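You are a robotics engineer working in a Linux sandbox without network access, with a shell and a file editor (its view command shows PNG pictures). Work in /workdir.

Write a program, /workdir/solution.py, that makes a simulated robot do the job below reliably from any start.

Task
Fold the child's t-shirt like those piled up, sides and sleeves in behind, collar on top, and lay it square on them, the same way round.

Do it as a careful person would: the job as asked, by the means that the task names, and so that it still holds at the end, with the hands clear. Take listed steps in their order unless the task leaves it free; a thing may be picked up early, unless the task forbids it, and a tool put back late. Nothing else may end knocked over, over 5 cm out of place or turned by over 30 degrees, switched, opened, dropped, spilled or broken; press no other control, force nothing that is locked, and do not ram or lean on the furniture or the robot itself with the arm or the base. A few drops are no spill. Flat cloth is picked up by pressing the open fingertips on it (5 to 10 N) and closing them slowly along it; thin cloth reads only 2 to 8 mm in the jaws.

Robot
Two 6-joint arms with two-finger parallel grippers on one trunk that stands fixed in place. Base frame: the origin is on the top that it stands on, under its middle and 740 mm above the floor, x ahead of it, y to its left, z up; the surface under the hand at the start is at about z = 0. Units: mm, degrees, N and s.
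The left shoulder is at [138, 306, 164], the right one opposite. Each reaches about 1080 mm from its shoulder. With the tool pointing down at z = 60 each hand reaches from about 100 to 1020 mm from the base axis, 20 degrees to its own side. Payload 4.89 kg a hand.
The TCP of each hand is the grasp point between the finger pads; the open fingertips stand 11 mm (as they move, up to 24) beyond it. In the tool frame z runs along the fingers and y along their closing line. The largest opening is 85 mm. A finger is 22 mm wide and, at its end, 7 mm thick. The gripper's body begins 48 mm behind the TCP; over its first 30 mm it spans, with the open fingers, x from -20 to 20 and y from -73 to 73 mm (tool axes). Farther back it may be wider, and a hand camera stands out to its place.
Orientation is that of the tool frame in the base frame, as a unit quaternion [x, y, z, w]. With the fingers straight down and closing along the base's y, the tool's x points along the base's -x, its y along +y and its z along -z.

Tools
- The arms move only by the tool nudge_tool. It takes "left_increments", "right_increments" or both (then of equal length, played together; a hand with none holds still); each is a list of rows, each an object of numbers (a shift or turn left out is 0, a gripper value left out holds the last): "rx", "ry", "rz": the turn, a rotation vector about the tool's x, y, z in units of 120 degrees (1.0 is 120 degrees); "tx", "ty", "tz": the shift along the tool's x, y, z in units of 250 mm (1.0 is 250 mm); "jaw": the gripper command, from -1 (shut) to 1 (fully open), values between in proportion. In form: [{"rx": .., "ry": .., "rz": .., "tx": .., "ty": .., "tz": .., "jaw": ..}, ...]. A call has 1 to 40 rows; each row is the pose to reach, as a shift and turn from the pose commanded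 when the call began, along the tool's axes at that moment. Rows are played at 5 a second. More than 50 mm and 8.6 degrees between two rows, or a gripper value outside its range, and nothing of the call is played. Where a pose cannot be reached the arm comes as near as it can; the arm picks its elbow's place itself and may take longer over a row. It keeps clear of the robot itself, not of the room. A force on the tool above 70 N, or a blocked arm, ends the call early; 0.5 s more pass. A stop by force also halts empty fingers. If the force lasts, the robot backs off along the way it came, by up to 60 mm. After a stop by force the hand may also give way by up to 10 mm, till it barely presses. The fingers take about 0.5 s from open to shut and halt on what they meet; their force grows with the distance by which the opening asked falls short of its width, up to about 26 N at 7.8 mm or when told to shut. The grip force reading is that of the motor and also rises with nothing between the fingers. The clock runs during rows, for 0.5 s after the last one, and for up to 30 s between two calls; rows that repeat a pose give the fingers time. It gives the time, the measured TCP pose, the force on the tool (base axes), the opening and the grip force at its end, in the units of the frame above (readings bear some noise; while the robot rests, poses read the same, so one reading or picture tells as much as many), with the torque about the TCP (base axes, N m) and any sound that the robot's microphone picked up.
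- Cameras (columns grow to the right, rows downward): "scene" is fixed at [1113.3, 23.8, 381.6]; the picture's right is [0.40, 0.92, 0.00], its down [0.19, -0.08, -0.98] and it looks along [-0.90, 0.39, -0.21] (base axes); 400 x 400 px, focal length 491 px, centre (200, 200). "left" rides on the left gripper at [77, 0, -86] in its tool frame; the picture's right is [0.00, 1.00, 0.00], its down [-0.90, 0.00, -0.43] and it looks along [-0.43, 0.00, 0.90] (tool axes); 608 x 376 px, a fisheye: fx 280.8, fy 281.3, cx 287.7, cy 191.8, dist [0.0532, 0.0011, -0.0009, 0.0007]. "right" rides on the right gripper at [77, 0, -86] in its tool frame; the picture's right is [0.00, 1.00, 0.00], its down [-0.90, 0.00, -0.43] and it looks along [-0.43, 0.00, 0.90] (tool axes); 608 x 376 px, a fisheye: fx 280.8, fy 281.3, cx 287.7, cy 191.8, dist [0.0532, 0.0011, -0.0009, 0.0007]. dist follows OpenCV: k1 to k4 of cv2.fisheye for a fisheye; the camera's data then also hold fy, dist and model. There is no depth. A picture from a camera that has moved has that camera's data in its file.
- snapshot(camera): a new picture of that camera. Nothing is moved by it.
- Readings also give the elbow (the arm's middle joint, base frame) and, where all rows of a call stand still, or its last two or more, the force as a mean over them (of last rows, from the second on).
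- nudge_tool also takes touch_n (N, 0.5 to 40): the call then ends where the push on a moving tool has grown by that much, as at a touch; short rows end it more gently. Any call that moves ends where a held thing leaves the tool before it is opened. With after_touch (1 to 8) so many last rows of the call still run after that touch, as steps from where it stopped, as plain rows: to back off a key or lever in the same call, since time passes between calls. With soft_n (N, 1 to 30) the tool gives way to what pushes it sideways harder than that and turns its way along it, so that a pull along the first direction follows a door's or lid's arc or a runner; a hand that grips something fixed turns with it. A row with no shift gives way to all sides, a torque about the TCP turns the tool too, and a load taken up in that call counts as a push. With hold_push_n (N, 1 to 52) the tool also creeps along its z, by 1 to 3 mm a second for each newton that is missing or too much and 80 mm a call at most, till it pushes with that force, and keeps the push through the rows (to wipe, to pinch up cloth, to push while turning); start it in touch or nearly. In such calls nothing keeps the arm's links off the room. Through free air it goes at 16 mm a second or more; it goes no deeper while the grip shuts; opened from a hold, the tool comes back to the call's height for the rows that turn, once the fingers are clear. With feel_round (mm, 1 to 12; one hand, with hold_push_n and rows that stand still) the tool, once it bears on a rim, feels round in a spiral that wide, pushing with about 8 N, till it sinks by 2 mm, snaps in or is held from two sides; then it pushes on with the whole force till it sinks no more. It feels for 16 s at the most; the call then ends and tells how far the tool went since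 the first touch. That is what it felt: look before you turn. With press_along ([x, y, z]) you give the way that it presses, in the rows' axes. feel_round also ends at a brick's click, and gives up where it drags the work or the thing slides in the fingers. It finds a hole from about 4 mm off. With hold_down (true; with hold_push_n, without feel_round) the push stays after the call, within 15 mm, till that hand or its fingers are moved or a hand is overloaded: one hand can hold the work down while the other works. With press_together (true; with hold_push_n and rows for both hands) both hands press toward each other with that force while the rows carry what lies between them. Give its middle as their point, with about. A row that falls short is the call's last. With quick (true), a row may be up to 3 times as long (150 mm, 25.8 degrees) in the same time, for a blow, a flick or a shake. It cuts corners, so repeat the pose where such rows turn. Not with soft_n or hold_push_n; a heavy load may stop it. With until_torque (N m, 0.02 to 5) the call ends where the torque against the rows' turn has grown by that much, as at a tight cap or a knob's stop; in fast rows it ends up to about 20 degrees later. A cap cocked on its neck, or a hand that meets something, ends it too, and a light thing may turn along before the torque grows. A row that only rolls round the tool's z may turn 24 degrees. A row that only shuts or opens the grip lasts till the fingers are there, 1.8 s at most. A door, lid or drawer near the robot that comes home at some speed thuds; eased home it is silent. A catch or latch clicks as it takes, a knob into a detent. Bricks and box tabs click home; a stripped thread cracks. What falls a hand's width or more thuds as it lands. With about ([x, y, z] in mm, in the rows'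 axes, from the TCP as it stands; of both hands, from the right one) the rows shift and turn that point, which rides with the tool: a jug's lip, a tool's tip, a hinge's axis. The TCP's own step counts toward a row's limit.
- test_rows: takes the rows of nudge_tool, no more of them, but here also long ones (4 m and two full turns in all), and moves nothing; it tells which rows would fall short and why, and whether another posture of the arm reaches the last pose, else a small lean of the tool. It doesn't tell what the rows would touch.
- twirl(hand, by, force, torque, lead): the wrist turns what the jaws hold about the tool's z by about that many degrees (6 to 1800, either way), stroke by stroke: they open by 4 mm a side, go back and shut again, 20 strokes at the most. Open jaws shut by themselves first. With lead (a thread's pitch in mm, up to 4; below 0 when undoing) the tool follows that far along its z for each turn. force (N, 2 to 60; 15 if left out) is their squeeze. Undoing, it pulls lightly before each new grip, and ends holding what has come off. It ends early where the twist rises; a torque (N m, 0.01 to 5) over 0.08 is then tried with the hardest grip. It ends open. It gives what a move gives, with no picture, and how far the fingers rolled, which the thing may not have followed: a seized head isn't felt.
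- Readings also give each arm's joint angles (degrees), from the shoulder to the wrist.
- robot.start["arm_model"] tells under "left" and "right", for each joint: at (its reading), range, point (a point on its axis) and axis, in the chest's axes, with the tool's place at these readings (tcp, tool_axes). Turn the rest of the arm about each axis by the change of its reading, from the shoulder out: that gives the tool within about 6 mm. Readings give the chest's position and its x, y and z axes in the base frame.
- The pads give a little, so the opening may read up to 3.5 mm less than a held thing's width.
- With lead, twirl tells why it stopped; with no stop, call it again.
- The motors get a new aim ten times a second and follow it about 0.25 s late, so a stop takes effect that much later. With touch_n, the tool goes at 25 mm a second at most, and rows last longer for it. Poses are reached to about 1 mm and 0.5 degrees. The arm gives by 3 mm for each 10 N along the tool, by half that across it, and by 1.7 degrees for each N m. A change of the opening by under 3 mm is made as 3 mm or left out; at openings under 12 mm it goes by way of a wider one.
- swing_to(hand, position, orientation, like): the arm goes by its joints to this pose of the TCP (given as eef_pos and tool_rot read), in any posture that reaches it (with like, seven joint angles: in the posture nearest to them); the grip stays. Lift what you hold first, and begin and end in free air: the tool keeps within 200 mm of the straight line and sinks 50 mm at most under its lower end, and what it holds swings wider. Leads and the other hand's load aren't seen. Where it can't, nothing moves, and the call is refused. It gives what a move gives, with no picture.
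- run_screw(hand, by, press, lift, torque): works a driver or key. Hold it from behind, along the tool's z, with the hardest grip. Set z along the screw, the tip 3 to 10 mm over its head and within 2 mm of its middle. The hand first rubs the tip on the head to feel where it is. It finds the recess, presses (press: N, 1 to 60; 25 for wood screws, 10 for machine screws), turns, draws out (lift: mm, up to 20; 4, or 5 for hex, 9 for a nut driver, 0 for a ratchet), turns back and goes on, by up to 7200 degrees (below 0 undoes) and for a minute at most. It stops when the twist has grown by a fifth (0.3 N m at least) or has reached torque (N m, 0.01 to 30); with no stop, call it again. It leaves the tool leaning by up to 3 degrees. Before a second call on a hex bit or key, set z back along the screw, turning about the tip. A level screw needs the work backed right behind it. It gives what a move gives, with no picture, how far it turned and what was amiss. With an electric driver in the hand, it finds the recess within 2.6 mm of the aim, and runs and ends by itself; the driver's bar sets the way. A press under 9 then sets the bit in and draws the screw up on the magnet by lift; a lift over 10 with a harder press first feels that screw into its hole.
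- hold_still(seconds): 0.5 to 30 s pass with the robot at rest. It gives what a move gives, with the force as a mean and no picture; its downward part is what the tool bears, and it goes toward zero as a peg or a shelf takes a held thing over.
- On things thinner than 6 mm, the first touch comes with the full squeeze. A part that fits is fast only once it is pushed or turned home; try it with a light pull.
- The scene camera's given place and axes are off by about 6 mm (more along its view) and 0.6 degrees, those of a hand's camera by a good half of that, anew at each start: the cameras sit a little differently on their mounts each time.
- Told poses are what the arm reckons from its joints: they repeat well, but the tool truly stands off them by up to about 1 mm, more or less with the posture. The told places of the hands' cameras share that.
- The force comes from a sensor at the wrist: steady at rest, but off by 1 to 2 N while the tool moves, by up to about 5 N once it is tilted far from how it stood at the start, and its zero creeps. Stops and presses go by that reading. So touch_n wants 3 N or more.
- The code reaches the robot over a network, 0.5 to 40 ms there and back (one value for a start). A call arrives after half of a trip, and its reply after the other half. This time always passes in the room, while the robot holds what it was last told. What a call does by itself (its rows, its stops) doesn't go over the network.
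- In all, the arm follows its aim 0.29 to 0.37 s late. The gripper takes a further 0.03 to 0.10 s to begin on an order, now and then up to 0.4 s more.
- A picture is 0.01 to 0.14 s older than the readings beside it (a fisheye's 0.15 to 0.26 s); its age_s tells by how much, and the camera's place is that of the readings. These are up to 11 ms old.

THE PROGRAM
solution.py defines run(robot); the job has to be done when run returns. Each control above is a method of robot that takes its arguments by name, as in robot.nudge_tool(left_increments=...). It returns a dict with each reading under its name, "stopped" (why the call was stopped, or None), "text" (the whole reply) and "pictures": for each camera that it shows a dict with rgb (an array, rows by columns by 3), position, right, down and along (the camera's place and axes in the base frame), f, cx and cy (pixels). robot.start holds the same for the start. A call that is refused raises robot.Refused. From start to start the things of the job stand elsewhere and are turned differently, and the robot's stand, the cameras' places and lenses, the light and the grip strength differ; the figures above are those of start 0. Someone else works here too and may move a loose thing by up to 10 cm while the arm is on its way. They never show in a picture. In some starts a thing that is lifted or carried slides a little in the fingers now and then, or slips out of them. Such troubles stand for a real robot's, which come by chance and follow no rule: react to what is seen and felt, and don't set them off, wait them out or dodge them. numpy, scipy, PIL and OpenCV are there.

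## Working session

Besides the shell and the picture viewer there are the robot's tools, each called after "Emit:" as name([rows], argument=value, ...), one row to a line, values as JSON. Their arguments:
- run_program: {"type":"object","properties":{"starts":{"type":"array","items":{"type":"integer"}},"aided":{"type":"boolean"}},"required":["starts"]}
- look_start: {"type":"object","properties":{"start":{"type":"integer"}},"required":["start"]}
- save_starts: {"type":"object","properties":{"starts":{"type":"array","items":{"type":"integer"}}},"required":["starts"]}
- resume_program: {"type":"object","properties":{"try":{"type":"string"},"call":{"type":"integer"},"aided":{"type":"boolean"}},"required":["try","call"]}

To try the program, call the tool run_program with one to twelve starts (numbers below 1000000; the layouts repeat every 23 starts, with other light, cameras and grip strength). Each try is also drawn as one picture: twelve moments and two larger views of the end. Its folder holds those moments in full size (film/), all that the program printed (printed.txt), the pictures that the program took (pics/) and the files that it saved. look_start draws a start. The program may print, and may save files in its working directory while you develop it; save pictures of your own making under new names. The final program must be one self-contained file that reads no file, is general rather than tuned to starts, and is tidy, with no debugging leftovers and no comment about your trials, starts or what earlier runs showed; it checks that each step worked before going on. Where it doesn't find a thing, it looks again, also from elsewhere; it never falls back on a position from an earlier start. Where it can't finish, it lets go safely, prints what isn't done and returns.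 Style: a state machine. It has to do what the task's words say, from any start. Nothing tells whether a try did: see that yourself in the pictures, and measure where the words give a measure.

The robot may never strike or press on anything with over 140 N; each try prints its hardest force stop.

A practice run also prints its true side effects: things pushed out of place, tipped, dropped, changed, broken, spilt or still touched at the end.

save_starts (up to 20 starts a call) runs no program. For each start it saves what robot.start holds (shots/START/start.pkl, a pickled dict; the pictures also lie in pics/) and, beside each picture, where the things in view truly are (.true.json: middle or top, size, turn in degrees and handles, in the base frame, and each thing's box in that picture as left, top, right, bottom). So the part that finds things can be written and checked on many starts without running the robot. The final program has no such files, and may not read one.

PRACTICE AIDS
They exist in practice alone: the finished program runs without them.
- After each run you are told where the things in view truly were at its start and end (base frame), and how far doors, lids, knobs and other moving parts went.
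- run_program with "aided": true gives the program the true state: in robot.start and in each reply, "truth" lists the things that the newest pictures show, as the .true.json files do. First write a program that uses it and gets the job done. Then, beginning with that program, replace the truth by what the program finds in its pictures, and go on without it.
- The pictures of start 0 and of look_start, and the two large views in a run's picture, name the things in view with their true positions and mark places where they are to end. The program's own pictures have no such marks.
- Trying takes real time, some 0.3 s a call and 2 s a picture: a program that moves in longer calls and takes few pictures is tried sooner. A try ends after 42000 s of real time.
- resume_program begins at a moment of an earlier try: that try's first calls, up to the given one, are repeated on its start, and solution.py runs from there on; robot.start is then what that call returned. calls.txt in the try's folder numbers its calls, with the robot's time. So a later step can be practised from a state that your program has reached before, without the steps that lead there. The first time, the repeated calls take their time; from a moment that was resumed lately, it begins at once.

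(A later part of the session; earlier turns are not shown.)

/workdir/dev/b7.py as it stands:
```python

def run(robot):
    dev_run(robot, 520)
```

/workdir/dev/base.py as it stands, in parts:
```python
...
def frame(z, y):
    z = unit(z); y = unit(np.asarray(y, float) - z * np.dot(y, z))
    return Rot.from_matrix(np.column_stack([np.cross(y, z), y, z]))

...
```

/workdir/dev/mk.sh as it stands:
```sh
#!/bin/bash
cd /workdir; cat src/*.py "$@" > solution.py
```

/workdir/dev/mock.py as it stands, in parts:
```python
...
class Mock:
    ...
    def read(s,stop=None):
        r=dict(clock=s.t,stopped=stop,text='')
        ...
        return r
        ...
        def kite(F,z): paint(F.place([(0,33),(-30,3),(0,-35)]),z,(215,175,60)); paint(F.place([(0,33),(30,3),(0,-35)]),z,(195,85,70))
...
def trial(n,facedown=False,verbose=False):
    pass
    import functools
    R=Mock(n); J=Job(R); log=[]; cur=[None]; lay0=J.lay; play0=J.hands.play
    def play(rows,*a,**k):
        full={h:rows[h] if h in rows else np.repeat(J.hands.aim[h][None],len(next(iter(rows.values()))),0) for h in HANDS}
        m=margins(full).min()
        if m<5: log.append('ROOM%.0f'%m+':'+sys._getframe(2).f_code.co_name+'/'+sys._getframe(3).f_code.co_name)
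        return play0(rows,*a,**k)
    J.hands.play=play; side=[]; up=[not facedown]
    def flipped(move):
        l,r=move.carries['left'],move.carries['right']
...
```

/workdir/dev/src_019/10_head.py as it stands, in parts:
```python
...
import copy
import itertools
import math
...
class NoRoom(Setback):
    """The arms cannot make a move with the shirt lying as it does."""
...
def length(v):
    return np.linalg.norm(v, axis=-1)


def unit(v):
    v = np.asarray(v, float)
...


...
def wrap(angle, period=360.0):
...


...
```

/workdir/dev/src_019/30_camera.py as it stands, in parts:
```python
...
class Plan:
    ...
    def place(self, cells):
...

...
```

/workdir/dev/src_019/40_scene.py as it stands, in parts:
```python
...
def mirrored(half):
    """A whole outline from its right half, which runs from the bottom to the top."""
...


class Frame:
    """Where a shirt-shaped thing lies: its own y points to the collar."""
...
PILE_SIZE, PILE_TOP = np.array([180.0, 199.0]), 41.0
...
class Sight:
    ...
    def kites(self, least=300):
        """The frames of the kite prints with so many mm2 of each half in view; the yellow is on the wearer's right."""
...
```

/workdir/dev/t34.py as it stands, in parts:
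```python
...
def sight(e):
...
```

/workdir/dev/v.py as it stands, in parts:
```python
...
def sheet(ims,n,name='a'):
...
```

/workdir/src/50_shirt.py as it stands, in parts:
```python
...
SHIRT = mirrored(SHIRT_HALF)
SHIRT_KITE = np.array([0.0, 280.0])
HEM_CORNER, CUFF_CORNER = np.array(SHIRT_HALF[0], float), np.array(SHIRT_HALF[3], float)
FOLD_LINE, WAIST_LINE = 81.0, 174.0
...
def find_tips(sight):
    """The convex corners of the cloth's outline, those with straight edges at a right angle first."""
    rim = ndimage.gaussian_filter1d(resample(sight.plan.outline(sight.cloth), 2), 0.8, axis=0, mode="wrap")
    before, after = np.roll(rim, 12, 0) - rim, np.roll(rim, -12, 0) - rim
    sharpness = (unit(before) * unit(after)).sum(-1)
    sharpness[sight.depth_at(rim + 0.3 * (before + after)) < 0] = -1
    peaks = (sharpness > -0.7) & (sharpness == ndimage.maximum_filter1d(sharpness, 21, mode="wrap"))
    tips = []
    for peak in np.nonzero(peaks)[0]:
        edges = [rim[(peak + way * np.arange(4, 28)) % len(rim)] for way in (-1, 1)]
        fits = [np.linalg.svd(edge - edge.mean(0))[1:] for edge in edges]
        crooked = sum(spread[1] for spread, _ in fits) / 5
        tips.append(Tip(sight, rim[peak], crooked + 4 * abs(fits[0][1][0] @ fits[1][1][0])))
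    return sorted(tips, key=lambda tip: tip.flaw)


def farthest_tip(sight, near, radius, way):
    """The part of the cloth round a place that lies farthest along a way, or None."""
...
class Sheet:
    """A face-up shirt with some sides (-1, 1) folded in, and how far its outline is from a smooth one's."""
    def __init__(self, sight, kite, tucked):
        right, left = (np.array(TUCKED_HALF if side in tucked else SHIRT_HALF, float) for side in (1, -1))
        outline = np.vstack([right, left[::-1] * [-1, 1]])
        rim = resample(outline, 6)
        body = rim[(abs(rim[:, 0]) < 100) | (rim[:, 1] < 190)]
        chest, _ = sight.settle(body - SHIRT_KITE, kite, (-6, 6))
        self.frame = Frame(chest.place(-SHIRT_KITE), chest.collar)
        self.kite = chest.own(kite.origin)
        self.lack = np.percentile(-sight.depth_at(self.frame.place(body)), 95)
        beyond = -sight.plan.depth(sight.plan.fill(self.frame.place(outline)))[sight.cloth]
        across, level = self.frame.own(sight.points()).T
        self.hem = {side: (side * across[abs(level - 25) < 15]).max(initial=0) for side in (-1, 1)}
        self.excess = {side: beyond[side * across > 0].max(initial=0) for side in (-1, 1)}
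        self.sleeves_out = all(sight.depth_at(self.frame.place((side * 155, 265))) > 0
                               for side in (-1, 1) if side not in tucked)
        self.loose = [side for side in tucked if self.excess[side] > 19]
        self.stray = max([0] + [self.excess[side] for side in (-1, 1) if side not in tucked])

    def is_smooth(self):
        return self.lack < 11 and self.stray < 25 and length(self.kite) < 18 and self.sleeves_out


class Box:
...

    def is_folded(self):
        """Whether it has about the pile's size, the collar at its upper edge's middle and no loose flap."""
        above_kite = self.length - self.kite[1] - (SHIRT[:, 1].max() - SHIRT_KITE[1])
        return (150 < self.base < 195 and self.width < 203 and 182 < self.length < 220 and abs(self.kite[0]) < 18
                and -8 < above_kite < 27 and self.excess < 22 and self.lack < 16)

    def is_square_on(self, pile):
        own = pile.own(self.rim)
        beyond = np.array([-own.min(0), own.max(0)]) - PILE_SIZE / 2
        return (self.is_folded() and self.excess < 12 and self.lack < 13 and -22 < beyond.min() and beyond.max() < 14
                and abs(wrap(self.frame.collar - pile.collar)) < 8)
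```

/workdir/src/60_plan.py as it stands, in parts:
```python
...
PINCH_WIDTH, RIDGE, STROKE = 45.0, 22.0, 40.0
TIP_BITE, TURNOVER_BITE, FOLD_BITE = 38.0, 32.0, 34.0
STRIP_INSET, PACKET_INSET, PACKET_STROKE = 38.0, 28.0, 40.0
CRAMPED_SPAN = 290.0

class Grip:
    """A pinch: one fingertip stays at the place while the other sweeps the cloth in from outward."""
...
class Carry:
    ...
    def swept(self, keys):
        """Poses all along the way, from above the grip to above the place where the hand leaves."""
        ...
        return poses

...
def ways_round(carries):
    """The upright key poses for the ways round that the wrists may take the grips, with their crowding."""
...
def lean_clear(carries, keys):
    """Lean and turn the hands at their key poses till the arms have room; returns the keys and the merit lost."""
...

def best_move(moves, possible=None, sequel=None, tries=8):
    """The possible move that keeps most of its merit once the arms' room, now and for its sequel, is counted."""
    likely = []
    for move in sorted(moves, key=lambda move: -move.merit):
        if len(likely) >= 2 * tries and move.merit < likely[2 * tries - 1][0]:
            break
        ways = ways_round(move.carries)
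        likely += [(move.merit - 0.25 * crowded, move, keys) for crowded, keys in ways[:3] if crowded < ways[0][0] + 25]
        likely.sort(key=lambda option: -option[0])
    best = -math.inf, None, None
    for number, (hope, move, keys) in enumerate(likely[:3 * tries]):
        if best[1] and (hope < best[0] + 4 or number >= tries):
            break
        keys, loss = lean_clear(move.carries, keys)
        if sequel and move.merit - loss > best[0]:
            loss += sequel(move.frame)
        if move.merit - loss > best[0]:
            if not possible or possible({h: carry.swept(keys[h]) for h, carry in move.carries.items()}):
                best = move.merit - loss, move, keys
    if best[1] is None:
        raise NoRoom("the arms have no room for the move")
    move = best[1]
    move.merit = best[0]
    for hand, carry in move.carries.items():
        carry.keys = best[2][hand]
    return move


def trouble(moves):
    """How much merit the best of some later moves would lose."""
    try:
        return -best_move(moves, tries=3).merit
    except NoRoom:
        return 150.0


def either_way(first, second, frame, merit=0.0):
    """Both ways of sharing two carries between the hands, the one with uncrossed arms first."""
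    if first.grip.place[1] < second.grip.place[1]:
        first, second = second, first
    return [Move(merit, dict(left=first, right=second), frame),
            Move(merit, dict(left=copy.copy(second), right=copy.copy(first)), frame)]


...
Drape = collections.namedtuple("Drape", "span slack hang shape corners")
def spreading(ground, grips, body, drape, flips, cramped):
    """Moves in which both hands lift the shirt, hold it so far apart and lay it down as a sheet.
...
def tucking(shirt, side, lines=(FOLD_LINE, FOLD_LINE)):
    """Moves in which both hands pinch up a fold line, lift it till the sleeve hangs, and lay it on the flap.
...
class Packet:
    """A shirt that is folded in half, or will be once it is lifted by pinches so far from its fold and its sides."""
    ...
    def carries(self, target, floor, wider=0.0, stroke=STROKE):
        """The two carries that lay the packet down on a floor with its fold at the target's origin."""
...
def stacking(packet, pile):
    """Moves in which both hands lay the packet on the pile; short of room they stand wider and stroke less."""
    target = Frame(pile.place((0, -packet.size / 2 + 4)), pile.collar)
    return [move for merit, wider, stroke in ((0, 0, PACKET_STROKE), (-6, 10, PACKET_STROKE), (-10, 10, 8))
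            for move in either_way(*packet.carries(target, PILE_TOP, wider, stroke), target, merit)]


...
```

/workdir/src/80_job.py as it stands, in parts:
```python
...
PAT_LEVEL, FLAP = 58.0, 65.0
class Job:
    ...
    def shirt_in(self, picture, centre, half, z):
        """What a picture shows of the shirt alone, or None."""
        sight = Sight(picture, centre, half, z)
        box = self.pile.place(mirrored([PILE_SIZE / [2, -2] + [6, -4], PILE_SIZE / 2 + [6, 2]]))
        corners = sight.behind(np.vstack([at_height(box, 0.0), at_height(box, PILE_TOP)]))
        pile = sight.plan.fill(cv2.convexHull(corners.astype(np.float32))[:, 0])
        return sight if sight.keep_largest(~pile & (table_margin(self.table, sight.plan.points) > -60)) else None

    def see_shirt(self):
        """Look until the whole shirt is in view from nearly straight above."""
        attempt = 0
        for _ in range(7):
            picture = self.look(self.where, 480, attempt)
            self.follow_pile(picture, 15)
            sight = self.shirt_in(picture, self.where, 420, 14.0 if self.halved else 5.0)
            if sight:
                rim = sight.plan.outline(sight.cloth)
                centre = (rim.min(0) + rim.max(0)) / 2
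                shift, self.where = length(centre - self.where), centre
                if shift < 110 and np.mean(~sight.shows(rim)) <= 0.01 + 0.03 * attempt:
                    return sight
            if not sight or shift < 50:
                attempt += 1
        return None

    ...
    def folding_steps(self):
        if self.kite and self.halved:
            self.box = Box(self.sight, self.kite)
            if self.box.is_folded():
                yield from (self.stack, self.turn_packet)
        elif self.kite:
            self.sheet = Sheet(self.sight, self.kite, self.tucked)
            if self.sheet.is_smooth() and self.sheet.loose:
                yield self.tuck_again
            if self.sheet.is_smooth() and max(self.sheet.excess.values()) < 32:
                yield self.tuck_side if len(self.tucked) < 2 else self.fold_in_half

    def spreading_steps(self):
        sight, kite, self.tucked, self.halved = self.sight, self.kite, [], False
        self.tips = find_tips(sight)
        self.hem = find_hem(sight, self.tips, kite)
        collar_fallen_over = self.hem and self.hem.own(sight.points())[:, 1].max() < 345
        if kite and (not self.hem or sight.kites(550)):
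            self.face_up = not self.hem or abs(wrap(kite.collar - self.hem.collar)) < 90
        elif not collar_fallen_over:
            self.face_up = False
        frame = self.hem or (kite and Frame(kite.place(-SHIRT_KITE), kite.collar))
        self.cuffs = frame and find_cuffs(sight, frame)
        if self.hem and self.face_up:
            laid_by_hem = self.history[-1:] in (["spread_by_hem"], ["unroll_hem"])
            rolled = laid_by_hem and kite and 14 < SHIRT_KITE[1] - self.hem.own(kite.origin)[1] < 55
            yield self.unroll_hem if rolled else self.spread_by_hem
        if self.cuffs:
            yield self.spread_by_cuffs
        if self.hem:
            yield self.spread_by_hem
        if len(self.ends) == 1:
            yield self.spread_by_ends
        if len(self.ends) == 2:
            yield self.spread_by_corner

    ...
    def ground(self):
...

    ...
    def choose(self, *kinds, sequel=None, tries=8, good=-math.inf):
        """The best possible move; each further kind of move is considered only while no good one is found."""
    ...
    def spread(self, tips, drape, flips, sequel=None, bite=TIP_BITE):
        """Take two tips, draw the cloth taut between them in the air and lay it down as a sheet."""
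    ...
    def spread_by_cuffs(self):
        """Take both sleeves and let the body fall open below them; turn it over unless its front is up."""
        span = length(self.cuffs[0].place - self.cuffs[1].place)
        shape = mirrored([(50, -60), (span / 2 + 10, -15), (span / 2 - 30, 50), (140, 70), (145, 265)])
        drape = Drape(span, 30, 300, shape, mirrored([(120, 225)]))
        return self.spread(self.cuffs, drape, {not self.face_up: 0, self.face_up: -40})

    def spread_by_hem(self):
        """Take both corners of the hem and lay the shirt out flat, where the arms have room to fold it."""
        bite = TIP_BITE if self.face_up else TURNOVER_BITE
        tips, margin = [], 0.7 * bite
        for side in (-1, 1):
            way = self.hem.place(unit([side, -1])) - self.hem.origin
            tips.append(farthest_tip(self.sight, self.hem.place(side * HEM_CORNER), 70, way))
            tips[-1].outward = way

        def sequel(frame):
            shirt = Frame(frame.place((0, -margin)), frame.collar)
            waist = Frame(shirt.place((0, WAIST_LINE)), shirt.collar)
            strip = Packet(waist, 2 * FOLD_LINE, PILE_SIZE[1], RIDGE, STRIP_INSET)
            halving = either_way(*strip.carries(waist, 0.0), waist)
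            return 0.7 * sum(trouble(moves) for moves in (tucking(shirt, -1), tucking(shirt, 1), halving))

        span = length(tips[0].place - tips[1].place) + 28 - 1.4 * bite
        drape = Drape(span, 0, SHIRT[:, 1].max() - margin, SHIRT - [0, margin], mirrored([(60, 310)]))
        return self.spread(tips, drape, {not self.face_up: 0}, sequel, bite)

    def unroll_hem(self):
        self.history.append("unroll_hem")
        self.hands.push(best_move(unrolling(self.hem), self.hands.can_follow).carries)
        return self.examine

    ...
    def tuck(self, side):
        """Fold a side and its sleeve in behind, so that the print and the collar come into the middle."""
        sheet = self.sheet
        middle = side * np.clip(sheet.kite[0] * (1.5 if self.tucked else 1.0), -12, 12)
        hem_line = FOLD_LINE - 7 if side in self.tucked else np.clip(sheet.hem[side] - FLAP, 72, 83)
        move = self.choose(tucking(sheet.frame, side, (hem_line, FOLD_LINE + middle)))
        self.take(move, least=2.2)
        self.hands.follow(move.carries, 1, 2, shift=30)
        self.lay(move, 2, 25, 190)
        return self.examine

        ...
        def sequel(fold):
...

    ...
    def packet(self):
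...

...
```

```bash
cd /workdir/runs; for f in 018* 019* 020* 021*; do grep -n -B3 -A2 -i "force" $f/dev.txt | grep -v "^--" | grep -v "as was asked" | grep -i -B3 "force" | cut -c1-330 | sed "s/^/$f /" | grep -E "move|orce"; done | head -40; ls 021_start283; head -c 1500 021_start283/calls.txt
```

```text
019_start218 69:TEXT clock: 140.2 left_eef_pos: [26.2, -123.8, 62.2] left_tool_rot: [0.33, 0.934, 0.106, -0.083] left_contact_force: [0.0, 0.4, 0.1] left_moment: [-0.11, -0.01, -0.01] left_width: 4.0 left_grip_force: 20.3 left_joint angles: [78.5, 24.4, 0.0, 101.4, 110.4, 88.2, 39.3] left_elbow: [87.9, 247.0, 551.1] left hand out of reach, a
019_start218 73:TEXT clock: 141.7 left_eef_pos: [26.1, -123.6, 65.6] left_tool_rot: [0.33, 0.934, 0.106, -0.083] left_contact_force: [-0.4, 0.2, -0.5] left_moment: [-0.01, -0.07, -0.02] left_width: 44.8 left_grip_force: 0.0 left_joint angles: [78.5, 24.1, 0.0, 101.2, 109.9, 88.2, 39.3] left_elbow: [88.0, 248.1, 551.9] left hand out of reach,
019_start235 114-move -3  [ 183. -163.] 29 {'left': ([499.0, -40.0], [29.0, 0.0, 0.0], [501.0, -41.0, 9.0, 29.0, 0.0, 0.0], 40.0), 'right': ([225.0, -207.0], [29.0, 3.0, 2.0], [226.0, -209.0, 9.0, 29.0, 3.0, 2.0], 40.0)}
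019_start235 117:77 t=180.7 real=2609 rows=14 |l [502, -39, 28] w4.4 g6 F[-0.5, 0.1, 2.2] |r [231, -204, 27] w4.8 g17 F[-1.0, 0.3, 4.9] stopped in row 14 (right hand): the force on the tool passed its limit at 86 N (the readings are from after the stop); the commanded pose is now the measured on
019_start235 118:SETBACK stopped in row 14 (right hand): the force on the tool passed its limit at 86 N (the readings are from after the stop); the commanded pose is now the measured one
020_start253 161-move 32 flip [520. 120.] -165 {'left': ([66.0, 81.0], [-124.0, 3.0, 5.0], [488.0, 239.0, 8.0, -118.0, 0.0, 0.0], 40.0), 'right': ([101.0, -133.0], [-34.0, -5.0, 3.0], [552.0, 1.0, 8.0, -28.0, 0.0, 0.0], 40.0)}
020_start253 164:103 t=247.4 real=2682 rows=14 |l [69, 82, 27] w2.8 g44 F[0.1, 0.3, 3.4] |r [100, -132, 27] w2.4 g44 F[0.5, 0.3, 2.7] stopped in row 13 (right hand): the force on the tool passed its limit at 81 N (the readings are from after the stop); the commanded pose is now the measured on
020_start253 165:SETBACK stopped in row 13 (right hand): the force on the tool passed its limit at 81 N (the readings are from after the stop); the commanded pose is now the measured one
020_start264 181:TEXT clock: 321.6 left_eef_pos: [27.9, -159.4, 67.6] left_tool_rot: [-0.163, 0.979, 0.073, -0.099] left_contact_force: [1.5, -0.1, -0.3] left_moment: [-0.12, 0.06, 0.03] left_width: 2.9 left_grip_force: 37.9 left_joint angles: [75.3, 24.5, 0.0, 101.7, 116.7, 79.5, 93.4] left_elbow: [98.0, 247.1, 551.1] left hand out of reach
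020_start264 186:TEXT clock: 323.1 left_eef_pos: [27.4, -159.3, 84.9] left_tool_rot: [-0.163, 0.979, 0.073, -0.098] left_contact_force: [0.1, 0.2, 0.0] left_moment: [0.02, 0.05, 0.0] left_width: 45.5 left_grip_force: 0.1 left_joint angles: [75.4, 23.2, 0.0, 100.7, 114.4, 79.6, 93.5] left_elbow: [96.2, 256.1, 555.0] left hand out of reach, ap
020_start266 122:TEXT clock: 284.9 left_eef_pos: [451.6, -85.0, 121.5] left_tool_rot: [-0.384, 0.871, 0.084, 0.295] left_contact_force: [1.0, -2.2, -0.6] left_moment: [0.34, 0.1, 0.2] left_width: 30.4 left_grip_force: 0.1 left_joint angles: [52.8, 30.3, 0.0, 92.1, 120.5, 125.6, 101.0] left_elbow: [183.9, 245.1, 531.0] left hand out of reach,
020_start287 69:TEXT clock: 137.9 left_eef_pos: [-22.7, -201.2, 103.7] left_tool_rot: [0.089, 0.989, 0.041, -0.111] left_contact_force: [0.3, -0.2, 0.5] left_moment: [0.03, 0.03, -0.02] left_width: 29.6 left_grip_force: 0.1 left_joint angles: [80.8, 26.7, 0.0, 92.5, 111.3, 78.8, 69.7] left_elbow: [84.0, 230.1, 543.9] right_eef_pos: [342.6, -
020_start287 76:TEXT clock: 139.8 left_eef_pos: [-22.6, -201.3, 105.5] left_tool_rot: [0.089, 0.989, 0.042, -0.111] left_contact_force: [0.4, 0.2, 0.0] left_moment: [-0.03, 0.05, 0.0] left_width: 44.9 left_grip_force: 0.1 left_joint angles: [80.8, 26.6, 0.0, 92.3, 111.0, 78.9, 69.7] left_elbow: [83.0, 230.9, 544.0] left hand out of reach, ap
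020_start287 83:TEXT clock: 141.7 left_eef_pos: [-22.5, -201.4, 107.1] left_tool_rot: [0.089, 0.989, 0.042, -0.111] left_contact_force: [-0.2, -0.1, 0.7] left_moment: [0.0, -0.03, -0.03] left_width: 44.9 left_grip_force: 0.0 left_joint angles: [80.8, 26.5, 0.0, 92.2, 110.8, 78.9, 69.7] left_elbow: [83.0, 231.9, 544.0] left hand out of reach,
020_start287 90:TEXT clock: 143.6 left_eef_pos: [-22.6, -201.3, 109.0] left_tool_rot: [0.089, 0.989, 0.042, -0.111] left_contact_force: [1.5, 0.2, 0.6] left_moment: [-0.04, 0.2, 0.01] left_width: 44.9 left_grip_force: 0.1 left_joint angles: [80.8, 26.4, 0.0, 92.0, 110.5, 78.9, 69.7] left_elbow: [83.0, 231.8, 544.9] left hand out of reach, ap
020_start287 97:TEXT clock: 145.4 left_eef_pos: [-22.6, -201.1, 110.9] left_tool_rot: [0.089, 0.989, 0.042, -0.111] left_contact_force: [0.6, 0.9, 0.6] left_moment: [-0.14, 0.07, 0.02] left_width: 44.9 left_grip_force: 0.1 left_joint angles: [80.8, 26.3, 0.0, 91.9, 110.3, 78.9, 69.7] left_elbow: [83.0, 233.0, 545.1] left hand out of reach, a
020_start287 104:TEXT clock: 147.2 left_eef_pos: [-22.8, -201.3, 112.3] left_tool_rot: [0.089, 0.989, 0.042, -0.111] left_contact_force: [0.3, 0.6, 0.4] left_moment: [-0.08, 0.03, 0.01] left_width: 44.9 left_grip_force: 0.0 left_joint angles: [80.8, 26.2, 0.0, 91.8, 110.1, 78.9, 69.7] left_elbow: [83.0, 234.0, 545.0] left hand out of reach, 
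020_start287 111:TEXT clock: 148.8 left_eef_pos: [-22.8, -201.2, 113.0] left_tool_rot: [0.089, 0.989, 0.042, -0.111] left_contact_force: [1.2, -0.1, 0.7] left_moment: [0.02, 0.16, 0.02] left_width: 44.9 left_grip_force: 0.0 left_joint angles: [80.8, 26.1, 0.0, 91.8, 110.0, 78.9, 69.7] left_elbow: [83.0, 234.0, 545.9] left hand out of reach, 
020_start287 118:TEXT clock: 150.3 left_eef_pos: [-22.8, -201.1, 113.0] left_tool_rot: [0.089, 0.989, 0.042, -0.111] left_contact_force: [1.0, 0.7, 0.4] left_moment: [-0.11, 0.13, 0.01] left_width: 44.9 left_grip_force: 0.2 left_joint angles: [80.8, 26.1, 0.0, 91.8, 110.0, 78.9, 69.7] left_elbow: [83.0, 234.0, 545.9] left hand out of reach, 
020_start287 125:TEXT clock: 151.8 left_eef_pos: [-22.8, -201.1, 113.0] left_tool_rot: [0.089, 0.989, 0.042, -0.111] left_contact_force: [0.7, 0.4, 1.0] left_moment: [-0.05, 0.07, 0.01] left_width: 44.9 left_grip_force: 0.0 left_joint angles: [80.8, 26.1, 0.0, 91.8, 110.0, 78.9, 69.7] left_elbow: [83.0, 234.0, 545.9] left hand out of reach, 
020_start287 132:TEXT clock: 153.3 left_eef_pos: [-22.8, -201.1, 113.1] left_tool_rot: [0.089, 0.989, 0.042, -0.111] left_contact_force: [0.9, 0.2, 0.7] left_moment: [-0.02, 0.1, 0.0] left_width: 44.9 left_grip_force: 0.2 left_joint angles: [80.8, 26.1, 0.0, 91.8, 110.0, 78.9, 69.7] left_elbow: [83.0, 234.0, 545.9] left hand out of reach, ap
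020_start287 139:TEXT clock: 154.8 left_eef_pos: [-22.8, -201.0, 113.1] left_tool_rot: [0.089, 0.989, 0.042, -0.111] left_contact_force: [0.8, 0.1, 0.6] left_moment: [-0.02, 0.1, 0.0] left_width: 44.9 left_grip_force: 0.0 left_joint angles: [80.8, 26.1, 0.0, 91.8, 110.0, 78.9, 69.7] left_elbow: [83.0, 234.0, 545.9] left hand out of reach, ap
020_start287 146:TEXT clock: 156.4 left_eef_pos: [-22.6, -200.9, 113.8] left_tool_rot: [0.089, 0.989, 0.042, -0.111] left_contact_force: [1.0, 0.5, -0.2] left_moment: [-0.06, 0.15, 0.02] left_width: 44.9 left_grip_force: 0.0 left_joint angles: [80.8, 26.1, 0.0, 91.8, 109.9, 78.9, 69.7] left_elbow: [83.1, 235.1, 545.9] left hand out of reach,
020_start287 150:TEXT clock: 157.8 left_eef_pos: [-22.7, -200.9, 113.9] left_tool_rot: [0.089, 0.989, 0.042, -0.111] left_contact_force: [1.1, 0.3, -0.4] left_moment: [-0.03, 0.16, 0.01] left_width: 44.9 left_grip_force: 0.1 left_joint angles: [80.8, 26.1, 0.0, 91.8, 109.9, 78.9, 69.7] left_elbow: [83.1, 235.1, 545.9] right_eef_pos: [342.4, 
020_start287 154:TEXT clock: 158.5 left_eef_pos: [-22.7, -200.9, 113.9] left_tool_rot: [0.089, 0.989, 0.042, -0.111] left_contact_force: [0.6, 0.5, 0.0] left_moment: [-0.07, 0.09, 0.01] left_width: 44.9 left_grip_force: 0.0 left_joint angles: [80.8, 26.1, 0.0, 91.8, 109.9, 78.9, 69.7] left_elbow: [83.1, 235.1, 545.9] left hand out of reach, 
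020_start287 158:TEXT clock: 159.9 left_eef_pos: [-22.7, -200.9, 113.9] left_tool_rot: [0.089, 0.989, 0.042, -0.111] left_contact_force: [0.8, 0.1, -0.1] left_moment: [0.0, 0.12, 0.0] left_width: 44.9 left_grip_force: 0.0 left_joint angles: [80.8, 26.1, 0.0, 91.8, 109.9, 78.9, 69.7] left_elbow: [83.1, 235.1, 545.9] right_eef_pos: [342.4, -38
020_start287 162:TEXT clock: 160.6 left_eef_pos: [-22.7, -200.9, 113.9] left_tool_rot: [0.089, 0.989, 0.042, -0.111] left_contact_force: [0.7, 0.1, 0.0] left_moment: [-0.02, 0.1, 0.0] left_width: 44.9 left_grip_force: 0.0 left_joint angles: [80.8, 26.1, 0.0, 91.8, 109.9, 78.9, 69.7] left_elbow: [83.1, 235.1, 545.9] left hand out of reach, ap
020_start287 166:TEXT clock: 162.1 left_eef_pos: [-22.6, -200.9, 113.9] left_tool_rot: [0.089, 0.989, 0.042, -0.111] left_contact_force: [1.0, 0.4, -0.1] left_moment: [-0.04, 0.14, 0.01] left_width: 44.9 left_grip_force: 0.0 left_joint angles: [80.8, 26.1, 0.0, 91.8, 109.9, 78.9, 69.7] left_elbow: [83.1, 235.1, 545.9] right_eef_pos: [342.4, 
020_start287 170:TEXT clock: 162.7 left_eef_pos: [-22.7, -200.9, 113.9] left_tool_rot: [0.089, 0.989, 0.042, -0.111] left_contact_force: [0.9, 0.3, -0.1] left_moment: [-0.02, 0.13, 0.01] left_width: 44.9 left_grip_force: 0.2 left_joint angles: [80.8, 26.1, 0.0, 91.8, 109.9, 78.9, 69.7] left_elbow: [83.1, 235.1, 545.9] left hand out of reach,
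020_start287 174:TEXT clock: 164.2 left_eef_pos: [-22.6, -200.9, 113.9] left_tool_rot: [0.089, 0.989, 0.042, -0.111] left_contact_force: [0.7, 0.4, 0.1] left_moment: [-0.05, 0.09, 0.02] left_width: 44.9 left_grip_force: 0.0 left_joint angles: [80.8, 26.1, 0.0, 91.8, 109.9, 78.9, 69.7] left_elbow: [83.1, 235.1, 545.9] right_eef_pos: [342.4, -
020_start287 178:TEXT clock: 164.8 left_eef_pos: [-22.6, -200.9, 113.9] left_tool_rot: [0.089, 0.989, 0.042, -0.111] left_contact_force: [0.9, 0.3, -0.1] left_moment: [-0.03, 0.14, 0.02] left_width: 44.9 left_grip_force: 0.1 left_joint angles: [80.8, 26.1, 0.0, 91.8, 109.9, 78.9, 69.7] left_elbow: [83.1, 235.1, 545.9] left hand out of reach,
020_start287 182:TEXT clock: 166.3 left_eef_pos: [-22.7, -200.9, 113.9] left_tool_rot: [0.089, 0.989, 0.042, -0.111] left_contact_force: [0.6, 0.3, -0.2] left_moment: [-0.02, 0.08, 0.01] left_width: 44.9 left_grip_force: 0.0 left_joint angles: [80.8, 26.1, 0.0, 91.8, 109.9, 78.9, 69.7] left_elbow: [83.1, 235.1, 545.9] right_eef_pos: [342.4, 
020_start287 186:TEXT clock: 166.9 left_eef_pos: [-22.7, -200.9, 113.9] left_tool_rot: [0.089, 0.989, 0.042, -0.111] left_contact_force: [1.0, 0.6, 0.3] left_moment: [-0.07, 0.13, 0.02] left_width: 44.9 left_grip_force: 0.0 left_joint angles: [80.8, 26.1, 0.0, 91.8, 109.9, 78.9, 69.7] left_elbow: [83.1, 235.1, 545.9] left hand out of reach, 
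020_start287 190:TEXT clock: 168.3 left_eef_pos: [-22.7, -200.9, 113.9] left_tool_rot: [0.089, 0.989, 0.042, -0.111] left_contact_force: [0.9, 0.4, 0.0] left_moment: [-0.04, 0.13, 0.01] left_width: 44.9 left_grip_force: 0.0 left_joint angles: [80.8, 26.1, 0.0, 91.8, 109.9, 78.9, 69.7] left_elbow: [83.1, 235.1, 545.9] right_eef_pos: [342.4, -
020_start287 194:TEXT clock: 169.0 left_eef_pos: [-22.7, -200.9, 113.9] left_tool_rot: [0.089, 0.989, 0.042, -0.111] left_contact_force: [0.9, 0.2, 0.3] left_moment: [-0.02, 0.12, 0.0] left_width: 44.9 left_grip_force: 0.1 left_joint angles: [80.8, 26.1, 0.0, 91.8, 109.9, 78.9, 69.7] left_elbow: [83.1, 235.1, 545.9] left hand out of reach, a
020_start287 198:TEXT clock: 170.5 left_eef_pos: [-22.7, -200.9, 113.9] left_tool_rot: [0.089, 0.989, 0.042, -0.111] left_contact_force: [0.8, 0.2, 0.1] left_moment: [-0.02, 0.12, 0.0] left_width: 44.9 left_grip_force: 0.0 left_joint angles: [80.8, 26.1, 0.0, 91.8, 109.9, 78.9, 69.7] left_elbow: [83.1, 235.1, 545.9] right_eef_pos: [342.4, -3
020_start287 202:TEXT clock: 171.1 left_eef_pos: [-22.7, -200.9, 113.9] left_tool_rot: [0.089, 0.989, 0.042, -0.111] left_contact_force: [1.0, 0.2, -0.2] left_moment: [-0.01, 0.14, 0.01] left_width: 44.9 left_grip_force: 0.1 left_joint angles: [80.8, 26.1, 0.0, 91.8, 109.9, 78.9, 69.7] left_elbow: [83.1, 235.1, 545.9] left hand out of reach,
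020_start287 206:TEXT clock: 172.6 left_eef_pos: [-22.7, -200.9, 113.9] left_tool_rot: [0.089, 0.989, 0.042, -0.111] left_contact_force: [1.1, 0.3, 0.0] left_moment: [-0.04, 0.15, 0.02] left_width: 44.9 left_grip_force: 0.0 left_joint angles: [80.8, 26.1, 0.0, 91.8, 109.9, 78.9, 69.7] left_elbow: [83.1, 235.1, 545.9] right_eef_pos: [342.4, -
020_start287 210:TEXT clock: 173.2 left_eef_pos: [-22.7, -200.9, 113.9] left_tool_rot: [0.089, 0.989, 0.042, -0.111] left_contact_force: [0.8, 0.6, 0.2] left_moment: [-0.09, 0.11, 0.03] left_width: 44.9 left_grip_force: 0.2 left_joint angles: [80.8, 26.1, 0.0, 91.8, 109.9, 78.9, 69.7] left_elbow: [83.1, 235.1, 545.9] left hand out of reach, 
020_start287 214:TEXT clock: 174.7 left_eef_pos: [-22.7, -200.9, 113.9] left_tool_rot: [0.089, 0.989, 0.042, -0.111] left_contact_force: [0.8, 0.5, 0.0] left_moment: [-0.07, 0.12, 0.02] left_width: 44.9 left_grip_force: 0.0 left_joint angles: [80.8, 26.1, 0.0, 91.8, 109.9, 78.9, 69.7] left_elbow: [83.1, 235.1, 545.9] right_eef_pos: [342.4, -
calls.txt
dev.txt
film
film.png
log.pkl
pics
printed.txt
solution.py
1 0.1 s test_rows
2 3.0 s nudge_tool
3 3.0 s snapshot
4 3.0 s snapshot
5 6.5 s test_rows
6 8.8 s nudge_tool
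7 8.8 s snapshot
8 9.6 s test_rows
9 9.7 s test_rows
10 11.9 s nudge_tool
11 11.9 s snapshot
12 15.4 s nudge_tool
13 18.7 s nudge_tool
14 22.7 s nudge_tool
15 25.0 s nudge_tool
16 25.0 s test_rows
17 28.2 s nudge_tool
18 28.2 s snapshot
19 30.3 s test_rows
20 30.3 s test_rows
21 32.9 s nudge_tool
22 32.9 s snapshot
23 36.4 s nudge_tool
24 39.4 s nudge_tool
25 41.4 s nudge_tool
26 45.1 s nudge_tool
27 47.5 s nudge_tool
28 47.5 s test_rows
29 51.2 s nudge_tool
30 51.2 s snapshot
31 52.8 s test_rows
32 52.8 s test_rows
33 55.8 s nudge_tool
34 55.8 s snapshot
35 60.0 s nudge_tool
36 63.1 s nudge_tool
37 65.5 s nudge_tool
38 69.4 s nudge_tool
39 71.6 s nudge_tool
40 71.7 s test_rows
41 75.4 s nudge_tool
42 75.4 s snapshot
43 77.2 s test_rows
44 77.8 s test_rows
45 77.9 s test_rows
46 80.9 s nudge_tool
47 81.0 s snapshot
48 84.5 s nudge_tool
49 88.1 s nudge_tool
50 89.8 s nudge_tool
51 94.0 s nudge_tool
52 96.3 s nudge_tool
53 96.3 s test_rows
54 99.8 s nudge_tool
55 99.8 s snapshot
56 100.0 s test_rows
57 100.0 s test_rows
58 103.5 s nudge_tool
59 103.5 s snapshot
60 107.6 s nudge_tool
61 109.7 s nudge_tool
62 112.0 s nudge_tool
63 114.2 s nudge_tool
64 114.2 s test_rows
65 118.8 s nudge_tool
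66 118.8 s snapshot
67 119.0 s test_rows
68 119.0 s test_rows
69 122.0 s nudge_tool
70 122.0 s snapshot
71 126.1 s nudge_tool
72 128.2 s nudge_tool
73 130.5 s nudge_tool
74 132.8 s nudg
```

```bash
cd /workdir/runs; grep -H "passed its limit" */dev.txt | grep -v SETBACK | sed 's/(the readings.*//; s/real=[0-9]* //; s/the force on the tool passed its limit//' | cut -c1-210; echo; grep -c "rows=14 " 019*/dev.txt 020*/dev.txt 021*/dev.txt | awk -F: '{s+=$2} END{print s" pinches"}'; grep -h "rows=14 " 021_start276/dev.txt | cut -c1-150 | head -5
```

```text
016_start172/dev.txt:49 t=154.9 rows=14 |l [402, 521, 404] w30.4 g0 F[-0.1, -0.2, -0.6] |r [301, -138, 26] w2.3 g40 F[-1.0, -0.3, 2.8] stopped in row 14 (right hand):  at 82 N 
019_start235/dev.txt:77 t=180.7 rows=14 |l [502, -39, 28] w4.4 g6 F[-0.5, 0.1, 2.2] |r [231, -204, 27] w4.8 g17 F[-1.0, 0.3, 4.9] stopped in row 14 (right hand):  at 86 N 
020_start253/dev.txt:103 t=247.4 rows=14 |l [69, 82, 27] w2.8 g44 F[0.1, 0.3, 3.4] |r [100, -132, 27] w2.4 g44 F[0.5, 0.3, 2.7] stopped in row 13 (right hand):  at 81 N 
021_start295/dev.txt:59 t=117.2 rows=14 |l [521, -32, 27] w4.4 g28 F[-0.2, 0.1, 2.9] |r [247, -199, 27] w3.6 g28 F[-0.9, -0.5, 2.2] stopped in row 14 (right hand):  at 92 N 

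575 pinches
12 t=15.8 real=154 rows=14 |l [451, 463, 34] w3.3 g5 F[0.2, 0.1, 0.0] |r [400, -520, 405] w85.1 g0 F[0.1, 0.3, 0.5] 
13 t=19.3 real=232 rows=14 |l [359, 260, 494] w3.3 g5 F[-0.1, 0.9, -0.9] |r [400, -520, 405] w85.1 g0 F[0.1, -0.1, 0.4] 
23 t=37.1 real=430 rows=14 |l [419, 170, 35] w4.4 g9 F[-0.1, 0.4, -0.1] |r [360, -163, 35] w4.4 g6 F[0.3, -0.2, 0.0] 
35 t=62.9 real=846 rows=14 |l [514, 63, 35] w2.2 g40 F[-0.1, 0.1, -0.2] |r [198, -99, 35] w3.7 g40 F[0.1, 0.0, 0.1] 
36 t=66.4 real=943 rows=14 |l [703, 8, 368] w2.2 g39 F[-0.3, -0.1, 0.0] |r [527, -299, 369] w3.7 g40 F[-0.4, 0.4, -0.4] 
```

```bash
cd /workdir; cp -r src dev/src_021; python - <<'EOF'
import re
def sub(f,a,b):
    s=open(f).read(); assert s.count(a)==1,(f,a,s.count(a)); open(f,'w').write(s.replace(a,b))
P='src/60_plan.py'; s=open(P).read()
i=s.index('def best_move('); j=s.index('def either_way(')
s=s[:i]+'''def best_move(moves, possible=None, sequel=None, tries=8):
    """The possible move that keeps most of its merit once the arms' room, now and for its sequel, is counted."""
    options, foreseen = [(move.merit, move, None) for move in moves], collections.Counter()
    best, tried = (HOPELESS, None, None), 0
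    while options and tried < (tries if best[1] else 3 * tries):
        options.sort(key=lambda option: option[0] - foreseen[option[1].frame.collar])
        hope, move, keys = options.pop()
        if hope - foreseen[move.frame.collar] < best[0] + 4:
            break
        if keys is None:
            ways = ways_round(move.carries)[:3]
            options += [(hope - 0.25 * crowded, move, way) for crowded, way in ways if crowded < ways[0][0] + 25]
            continue
        tried += 1
        keys, loss = lean_clear(move.carries, keys)
        if sequel and move.merit - loss > best[0]:
            later = sequel(move.frame)
            loss, foreseen[move.frame.collar] = loss + later, 0.6 * later
        if move.merit - loss > best[0]:
            if not possible or possible({h: carry.swept(keys[h]) for h, carry in move.carries.items()}):
                best = move.merit - loss, move, keys
    merit, move, keys = best
    if move is None:
        raise NoRoom("the arms have no room for the move")
    move.merit = merit
    for hand, carry in move.carries.items():
        carry.keys = keys[hand]
    return move


def trouble(moves, sequel=None, most=150.0):
    """How much merit the best of some later moves would lose."""
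    try:
        return np.clip(-best_move(moves, sequel=sequel, tries=3).merit, 0, most)
    except NoRoom:
        return most


'''+s[j:]
s=s.replace("CRAMPED_SPAN = 290.0","CRAMPED_SPAN, HOPELESS = 290.0, -300.0").replace("38.0, 28.0, 40.0","38.0, 28.0, 25.0").replace("-packet.size / 2 + 4","-packet.size / 2 + 8")
s+='''

def hem_drape(span, margin):
    """How the shirt hangs from grips that lie so far inside the corners of its hem."""
    return Drape(span, 0, SHIRT[:, 1].max() - margin, SHIRT - [0, margin], mirrored([(60, 310)]))


def folding_trouble(frame):
    """How cramped the arms would be in folding a shirt that is laid down by its hem in this frame."""
    shirt = Frame(frame.place((0, -HEM_MARGIN)), frame.collar)
    waist = Frame(shirt.place((0, WAIST_LINE)), shirt.collar)
    strip = Packet(waist, 2 * FOLD_LINE, PILE_SIZE[1], RIDGE, STRIP_INSET)
    halving = either_way(*strip.carries(waist, 0.0), waist)
    return 0.7 * sum(trouble(moves) for moves in (tucking(shirt, -1), tucking(shirt, 1), halving))


def hem_trouble(ground, frame):
    """How cramped the arms would be in going on with a shirt that is laid down by its cuffs in this frame."""
    x = HEM_CORNER[0] - HEM_MARGIN
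    grips = [Grip(frame.place((side * x, 235)), frame.place((side, 1)) - frame.origin) for side in (-1, 1)]
    moves = spreading(ground, grips, frame.origin, hem_drape(2 * x + 25, HEM_MARGIN), {False: 0}, False)
    return 0.5 * trouble(moves, folding_trouble, -HOPELESS)
'''
s=s.replace("TIP_BITE, TURNOVER_BITE, FOLD_BITE = 38.0, 32.0, 34.0","TIP_BITE, TURNOVER_BITE, FOLD_BITE, HEM_MARGIN = 38.0, 32.0, 34.0, 27.0")
open(P,'w').write(s)

S='src/50_shirt.py'
sub(S,"""        self.loose = [side for side in tucked if self.excess[side] > 19]
""","""        chest = across[abs(level - SHIRT_KITE[1]) < 15] - self.kite[0]
        self.chest = {side: (side * chest).max(initial=0) for side in tucked}
        self.loose = [side for side in tucked if self.excess[side] > 19 or self.chest[side] > 99]
""")
sub(S,"""        return self.lack < 11 and self.stray < 25 and length(self.kite) < 18 and self.sleeves_out""",
"""        return self.lack < (18 if self.chest else 11) and self.stray < 25 and length(self.kite) < (24 if self.chest else 18)""")
sub(S,"""    def is_folded(self):
        \"\"\"Whether it has about the pile's size, the collar at its upper edge's middle and no loose flap.\"\"\"
        above_kite = self.length - self.kite[1] - (SHIRT[:, 1].max() - SHIRT_KITE[1])
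        return (150 < self.base < 195 and self.width < 203 and 182 < self.length < 220 and abs(self.kite[0]) < 18
""","""    def is_folded(self, off_centre=17):
        \"\"\"Whether it has about the pile's size, the collar at its upper edge's middle and no loose flap.\"\"\"
        above_kite = self.length - self.kite[1] - (SHIRT[:, 1].max() - SHIRT_KITE[1])
        return (150 < self.base < 195 and self.width < 203 and 182 < self.length < 222 and abs(self.kite[0]) < off_centre
""")
sub(S,"""        return (self.is_folded() and self.excess < 12 and self.lack < 13 and -22 < beyond.min() and beyond.max() < 14
""","""        return (self.is_folded(22) and self.excess < 13 and self.lack < 14 and -22 < beyond.min() and beyond.max() < 20
""")

J='src/80_job.py'
sub(J,"""        \"\"\"Look until the whole shirt is in view from nearly straight above.\"\"\"
        attempt = 0
""","""        \"\"\"Look until the whole shirt is in view from nearly straight above; failing that, take the fullest view.\"\"\"
        attempt, partial = 0, []
""")
sub(J,"""                    return sight
            if not sight or shift < 50:
                attempt += 1
        return None
""","""                    return sight
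                partial.append(sight)
            if not sight or shift < 50:
                attempt += 1
        return max(partial, key=lambda sight: sight.cloth.sum(), default=None)
""")
sub(J,"""            self.sheet = Sheet(self.sight, self.kite, self.tucked)
            if self.sheet.is_smooth() and self.sheet.loose:
                yield self.tuck_again
            if self.sheet.is_smooth() and max(self.sheet.excess.values()) < 32:
                yield self.tuck_side if len(self.tucked) < 2 else self.fold_in_half
""","""            sheet = self.sheet = Sheet(self.sight, self.kite, self.tucked)
            if sheet.is_smooth() and (sheet.sleeves_out or self.tucked or self.history[-2:] == ["spread_by_hem"] * 2):
                if sheet.loose:
                    yield self.tuck_again
                if max(sheet.excess.values()) < 32:
                    yield self.tuck_side if len(self.tucked) < 2 else self.fold_in_half
""")
sub(J,"""        if kite and (not self.hem or sight.kites(550)):
            self.face_up = not self.hem or abs(wrap(kite.collar - self.hem.collar)) < 90
        elif not collar_fallen_over:
            self.face_up = False
""","""        glimpse = kite or next(iter(sight.kites(50)), None)
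        if self.hem and glimpse:
            self.face_up = abs(wrap(glimpse.collar - self.hem.collar)) < 90
        elif not collar_fallen_over:
            self.face_up = bool(kite)
""")
sub(J,"""        return self.spread(self.cuffs, drape, {not self.face_up: 0, self.face_up: -40})
""","""        sequel = functools.partial(hem_trouble, self.ground())
        return self.spread(self.cuffs, drape, {not self.face_up: 0, self.face_up: -40}, sequel)
""")
s=open(J).read(); i=s.index("        tips, margin = [], 0.7 * bite"); j=s.index("    def unroll_hem")
s=s[:i]+'''        tips = []
        for side in (-1, 1):
            way = self.hem.place(unit([side, -1])) - self.hem.origin
            tips.append(farthest_tip(self.sight, self.hem.place(side * HEM_CORNER), 70, way))
            tips[-1].outward = way
        drape = hem_drape(length(tips[0].place - tips[1].place) + 28 - 1.4 * bite, 0.7 * bite)
        return self.spread(tips, drape, {not self.face_up: 0}, folding_trouble, bite)

'''+s[j:]
open(J,'w').write(s)
sub(J,"""        middle = side * np.clip(sheet.kite[0] * (1.5 if self.tucked else 1.0), -12, 12)
        hem_line = FOLD_LINE - 7 if side in self.tucked else np.clip(sheet.hem[side] - FLAP, 72, 83)
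        move = self.choose(tucking(sheet.frame, side, (hem_line, FOLD_LINE + middle)))
""","""        if side in self.tucked:
            hem_line, from_kite = FOLD_LINE - 7, FOLD_LINE - 9
        else:
            hem_line = np.clip(sheet.hem[side] - FLAP, 72, 83)
            from_kite = np.clip((FOLD_LINE + sheet.chest.get(-side, FOLD_LINE)) / 2 - 1, 79, 88)
        move = self.choose(tucking(sheet.frame, side, (hem_line, from_kite + side * sheet.kite[0])))
""")
sub('src/10_head.py',"import itertools","import functools\nimport itertools")
EOF
cd dev; (time OMP_NUM_THREADS=1 python mock.py 0 11 ) 2>&1 | cut -c1-900 & (time OMP_NUM_THREADS=1 python mock.py 6 13d) 2>&1 | cut -c1-900; wait
```

```text
done: the shirt lies folded on the pile
0 t=174 survey draw_out (360,-160,90 m46 l0) ends (280,40,-30 m47 l0) corner cuffs (260,80,-30 m44 l0) hem (500,-60,135 m38 l1) tuck (518,-79,134 m0 l0) tuck (519,-79,134 m0 l0) fold_in_half (440,-60,135 m26 l6) 9s stack (772,219,131 m-14 l22) check pat_square (l[0, 0]) check
done: the shirt lies folded on the pile
11 t=228 survey draw_out (120,60,-60 m-14 l7) ends (80,-20,-30 m-45 l14) cuffs (140,-300,60 m-182 l30) 85s cuffs ROOM-6:follow/lay (140,-300,60 m-162 l42) 84s ROOM-26:look/see_shirt hem (120,-60,-45 m-99 l22) tuck (101,-40,-45 m-12 l14) tuck (100,-40,-45 m-6 l9) fold_in_half (160,-100,-60 m-34 l17) 9s stack (428,-49,115 m-22 l36) check pat_square (l[0, 0]) check

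real	3m56.178s
user	3m43.649s
sys	0m1.983s
done: the shirt lies folded on the pile
6 t=184 survey draw_out (320,140,-90 m41 l0) ends (260,-40,15 m40 l4) cuffs (420,-180,120 m29 l14) 13s hem (200,-160,45 m23 l21) 12s tuck (180,-178,45 m-1 l2) tuck (180,-178,44 m0 l0) fold_in_half (300,-80,45 m-18 l6) 18s stack ROOM-5:lay/lay (321,-697,41 m-45 l55) 7s check pat_square (l[29, 0]) check
done: the shirt lies folded on the pile
13 t=234 survey draw_out (120,80,-60 m1 l1) ends (100,-100,-15 m-23 l51) ROOM-17:look/see_shirt corner cuffs (140,-240,45 m-107 l16) 95s 95s hem (180,140,-90 m-100 l40) 11s hem ROOM0:take/spread (120,-60,-45 m-98 l22) 20s tuck (101,-40,-45 m-12 l15) tuck (101,-40,-45 m-7 l9) fold_in_half (140,-120,-30 m-46 l17) 28s stack (489,-12,135 m-31 l29) check pat_square (l[0, 0]) check

real	4m4.142s
user	3m52.746s
sys	0m2.043s
```

```bash
cd /workdir; dev/mk.sh dev/hooks.py dev/b7.py; python -c "import ast;ast.parse(open('solution.py').read())"
```

```text
(no output)
```

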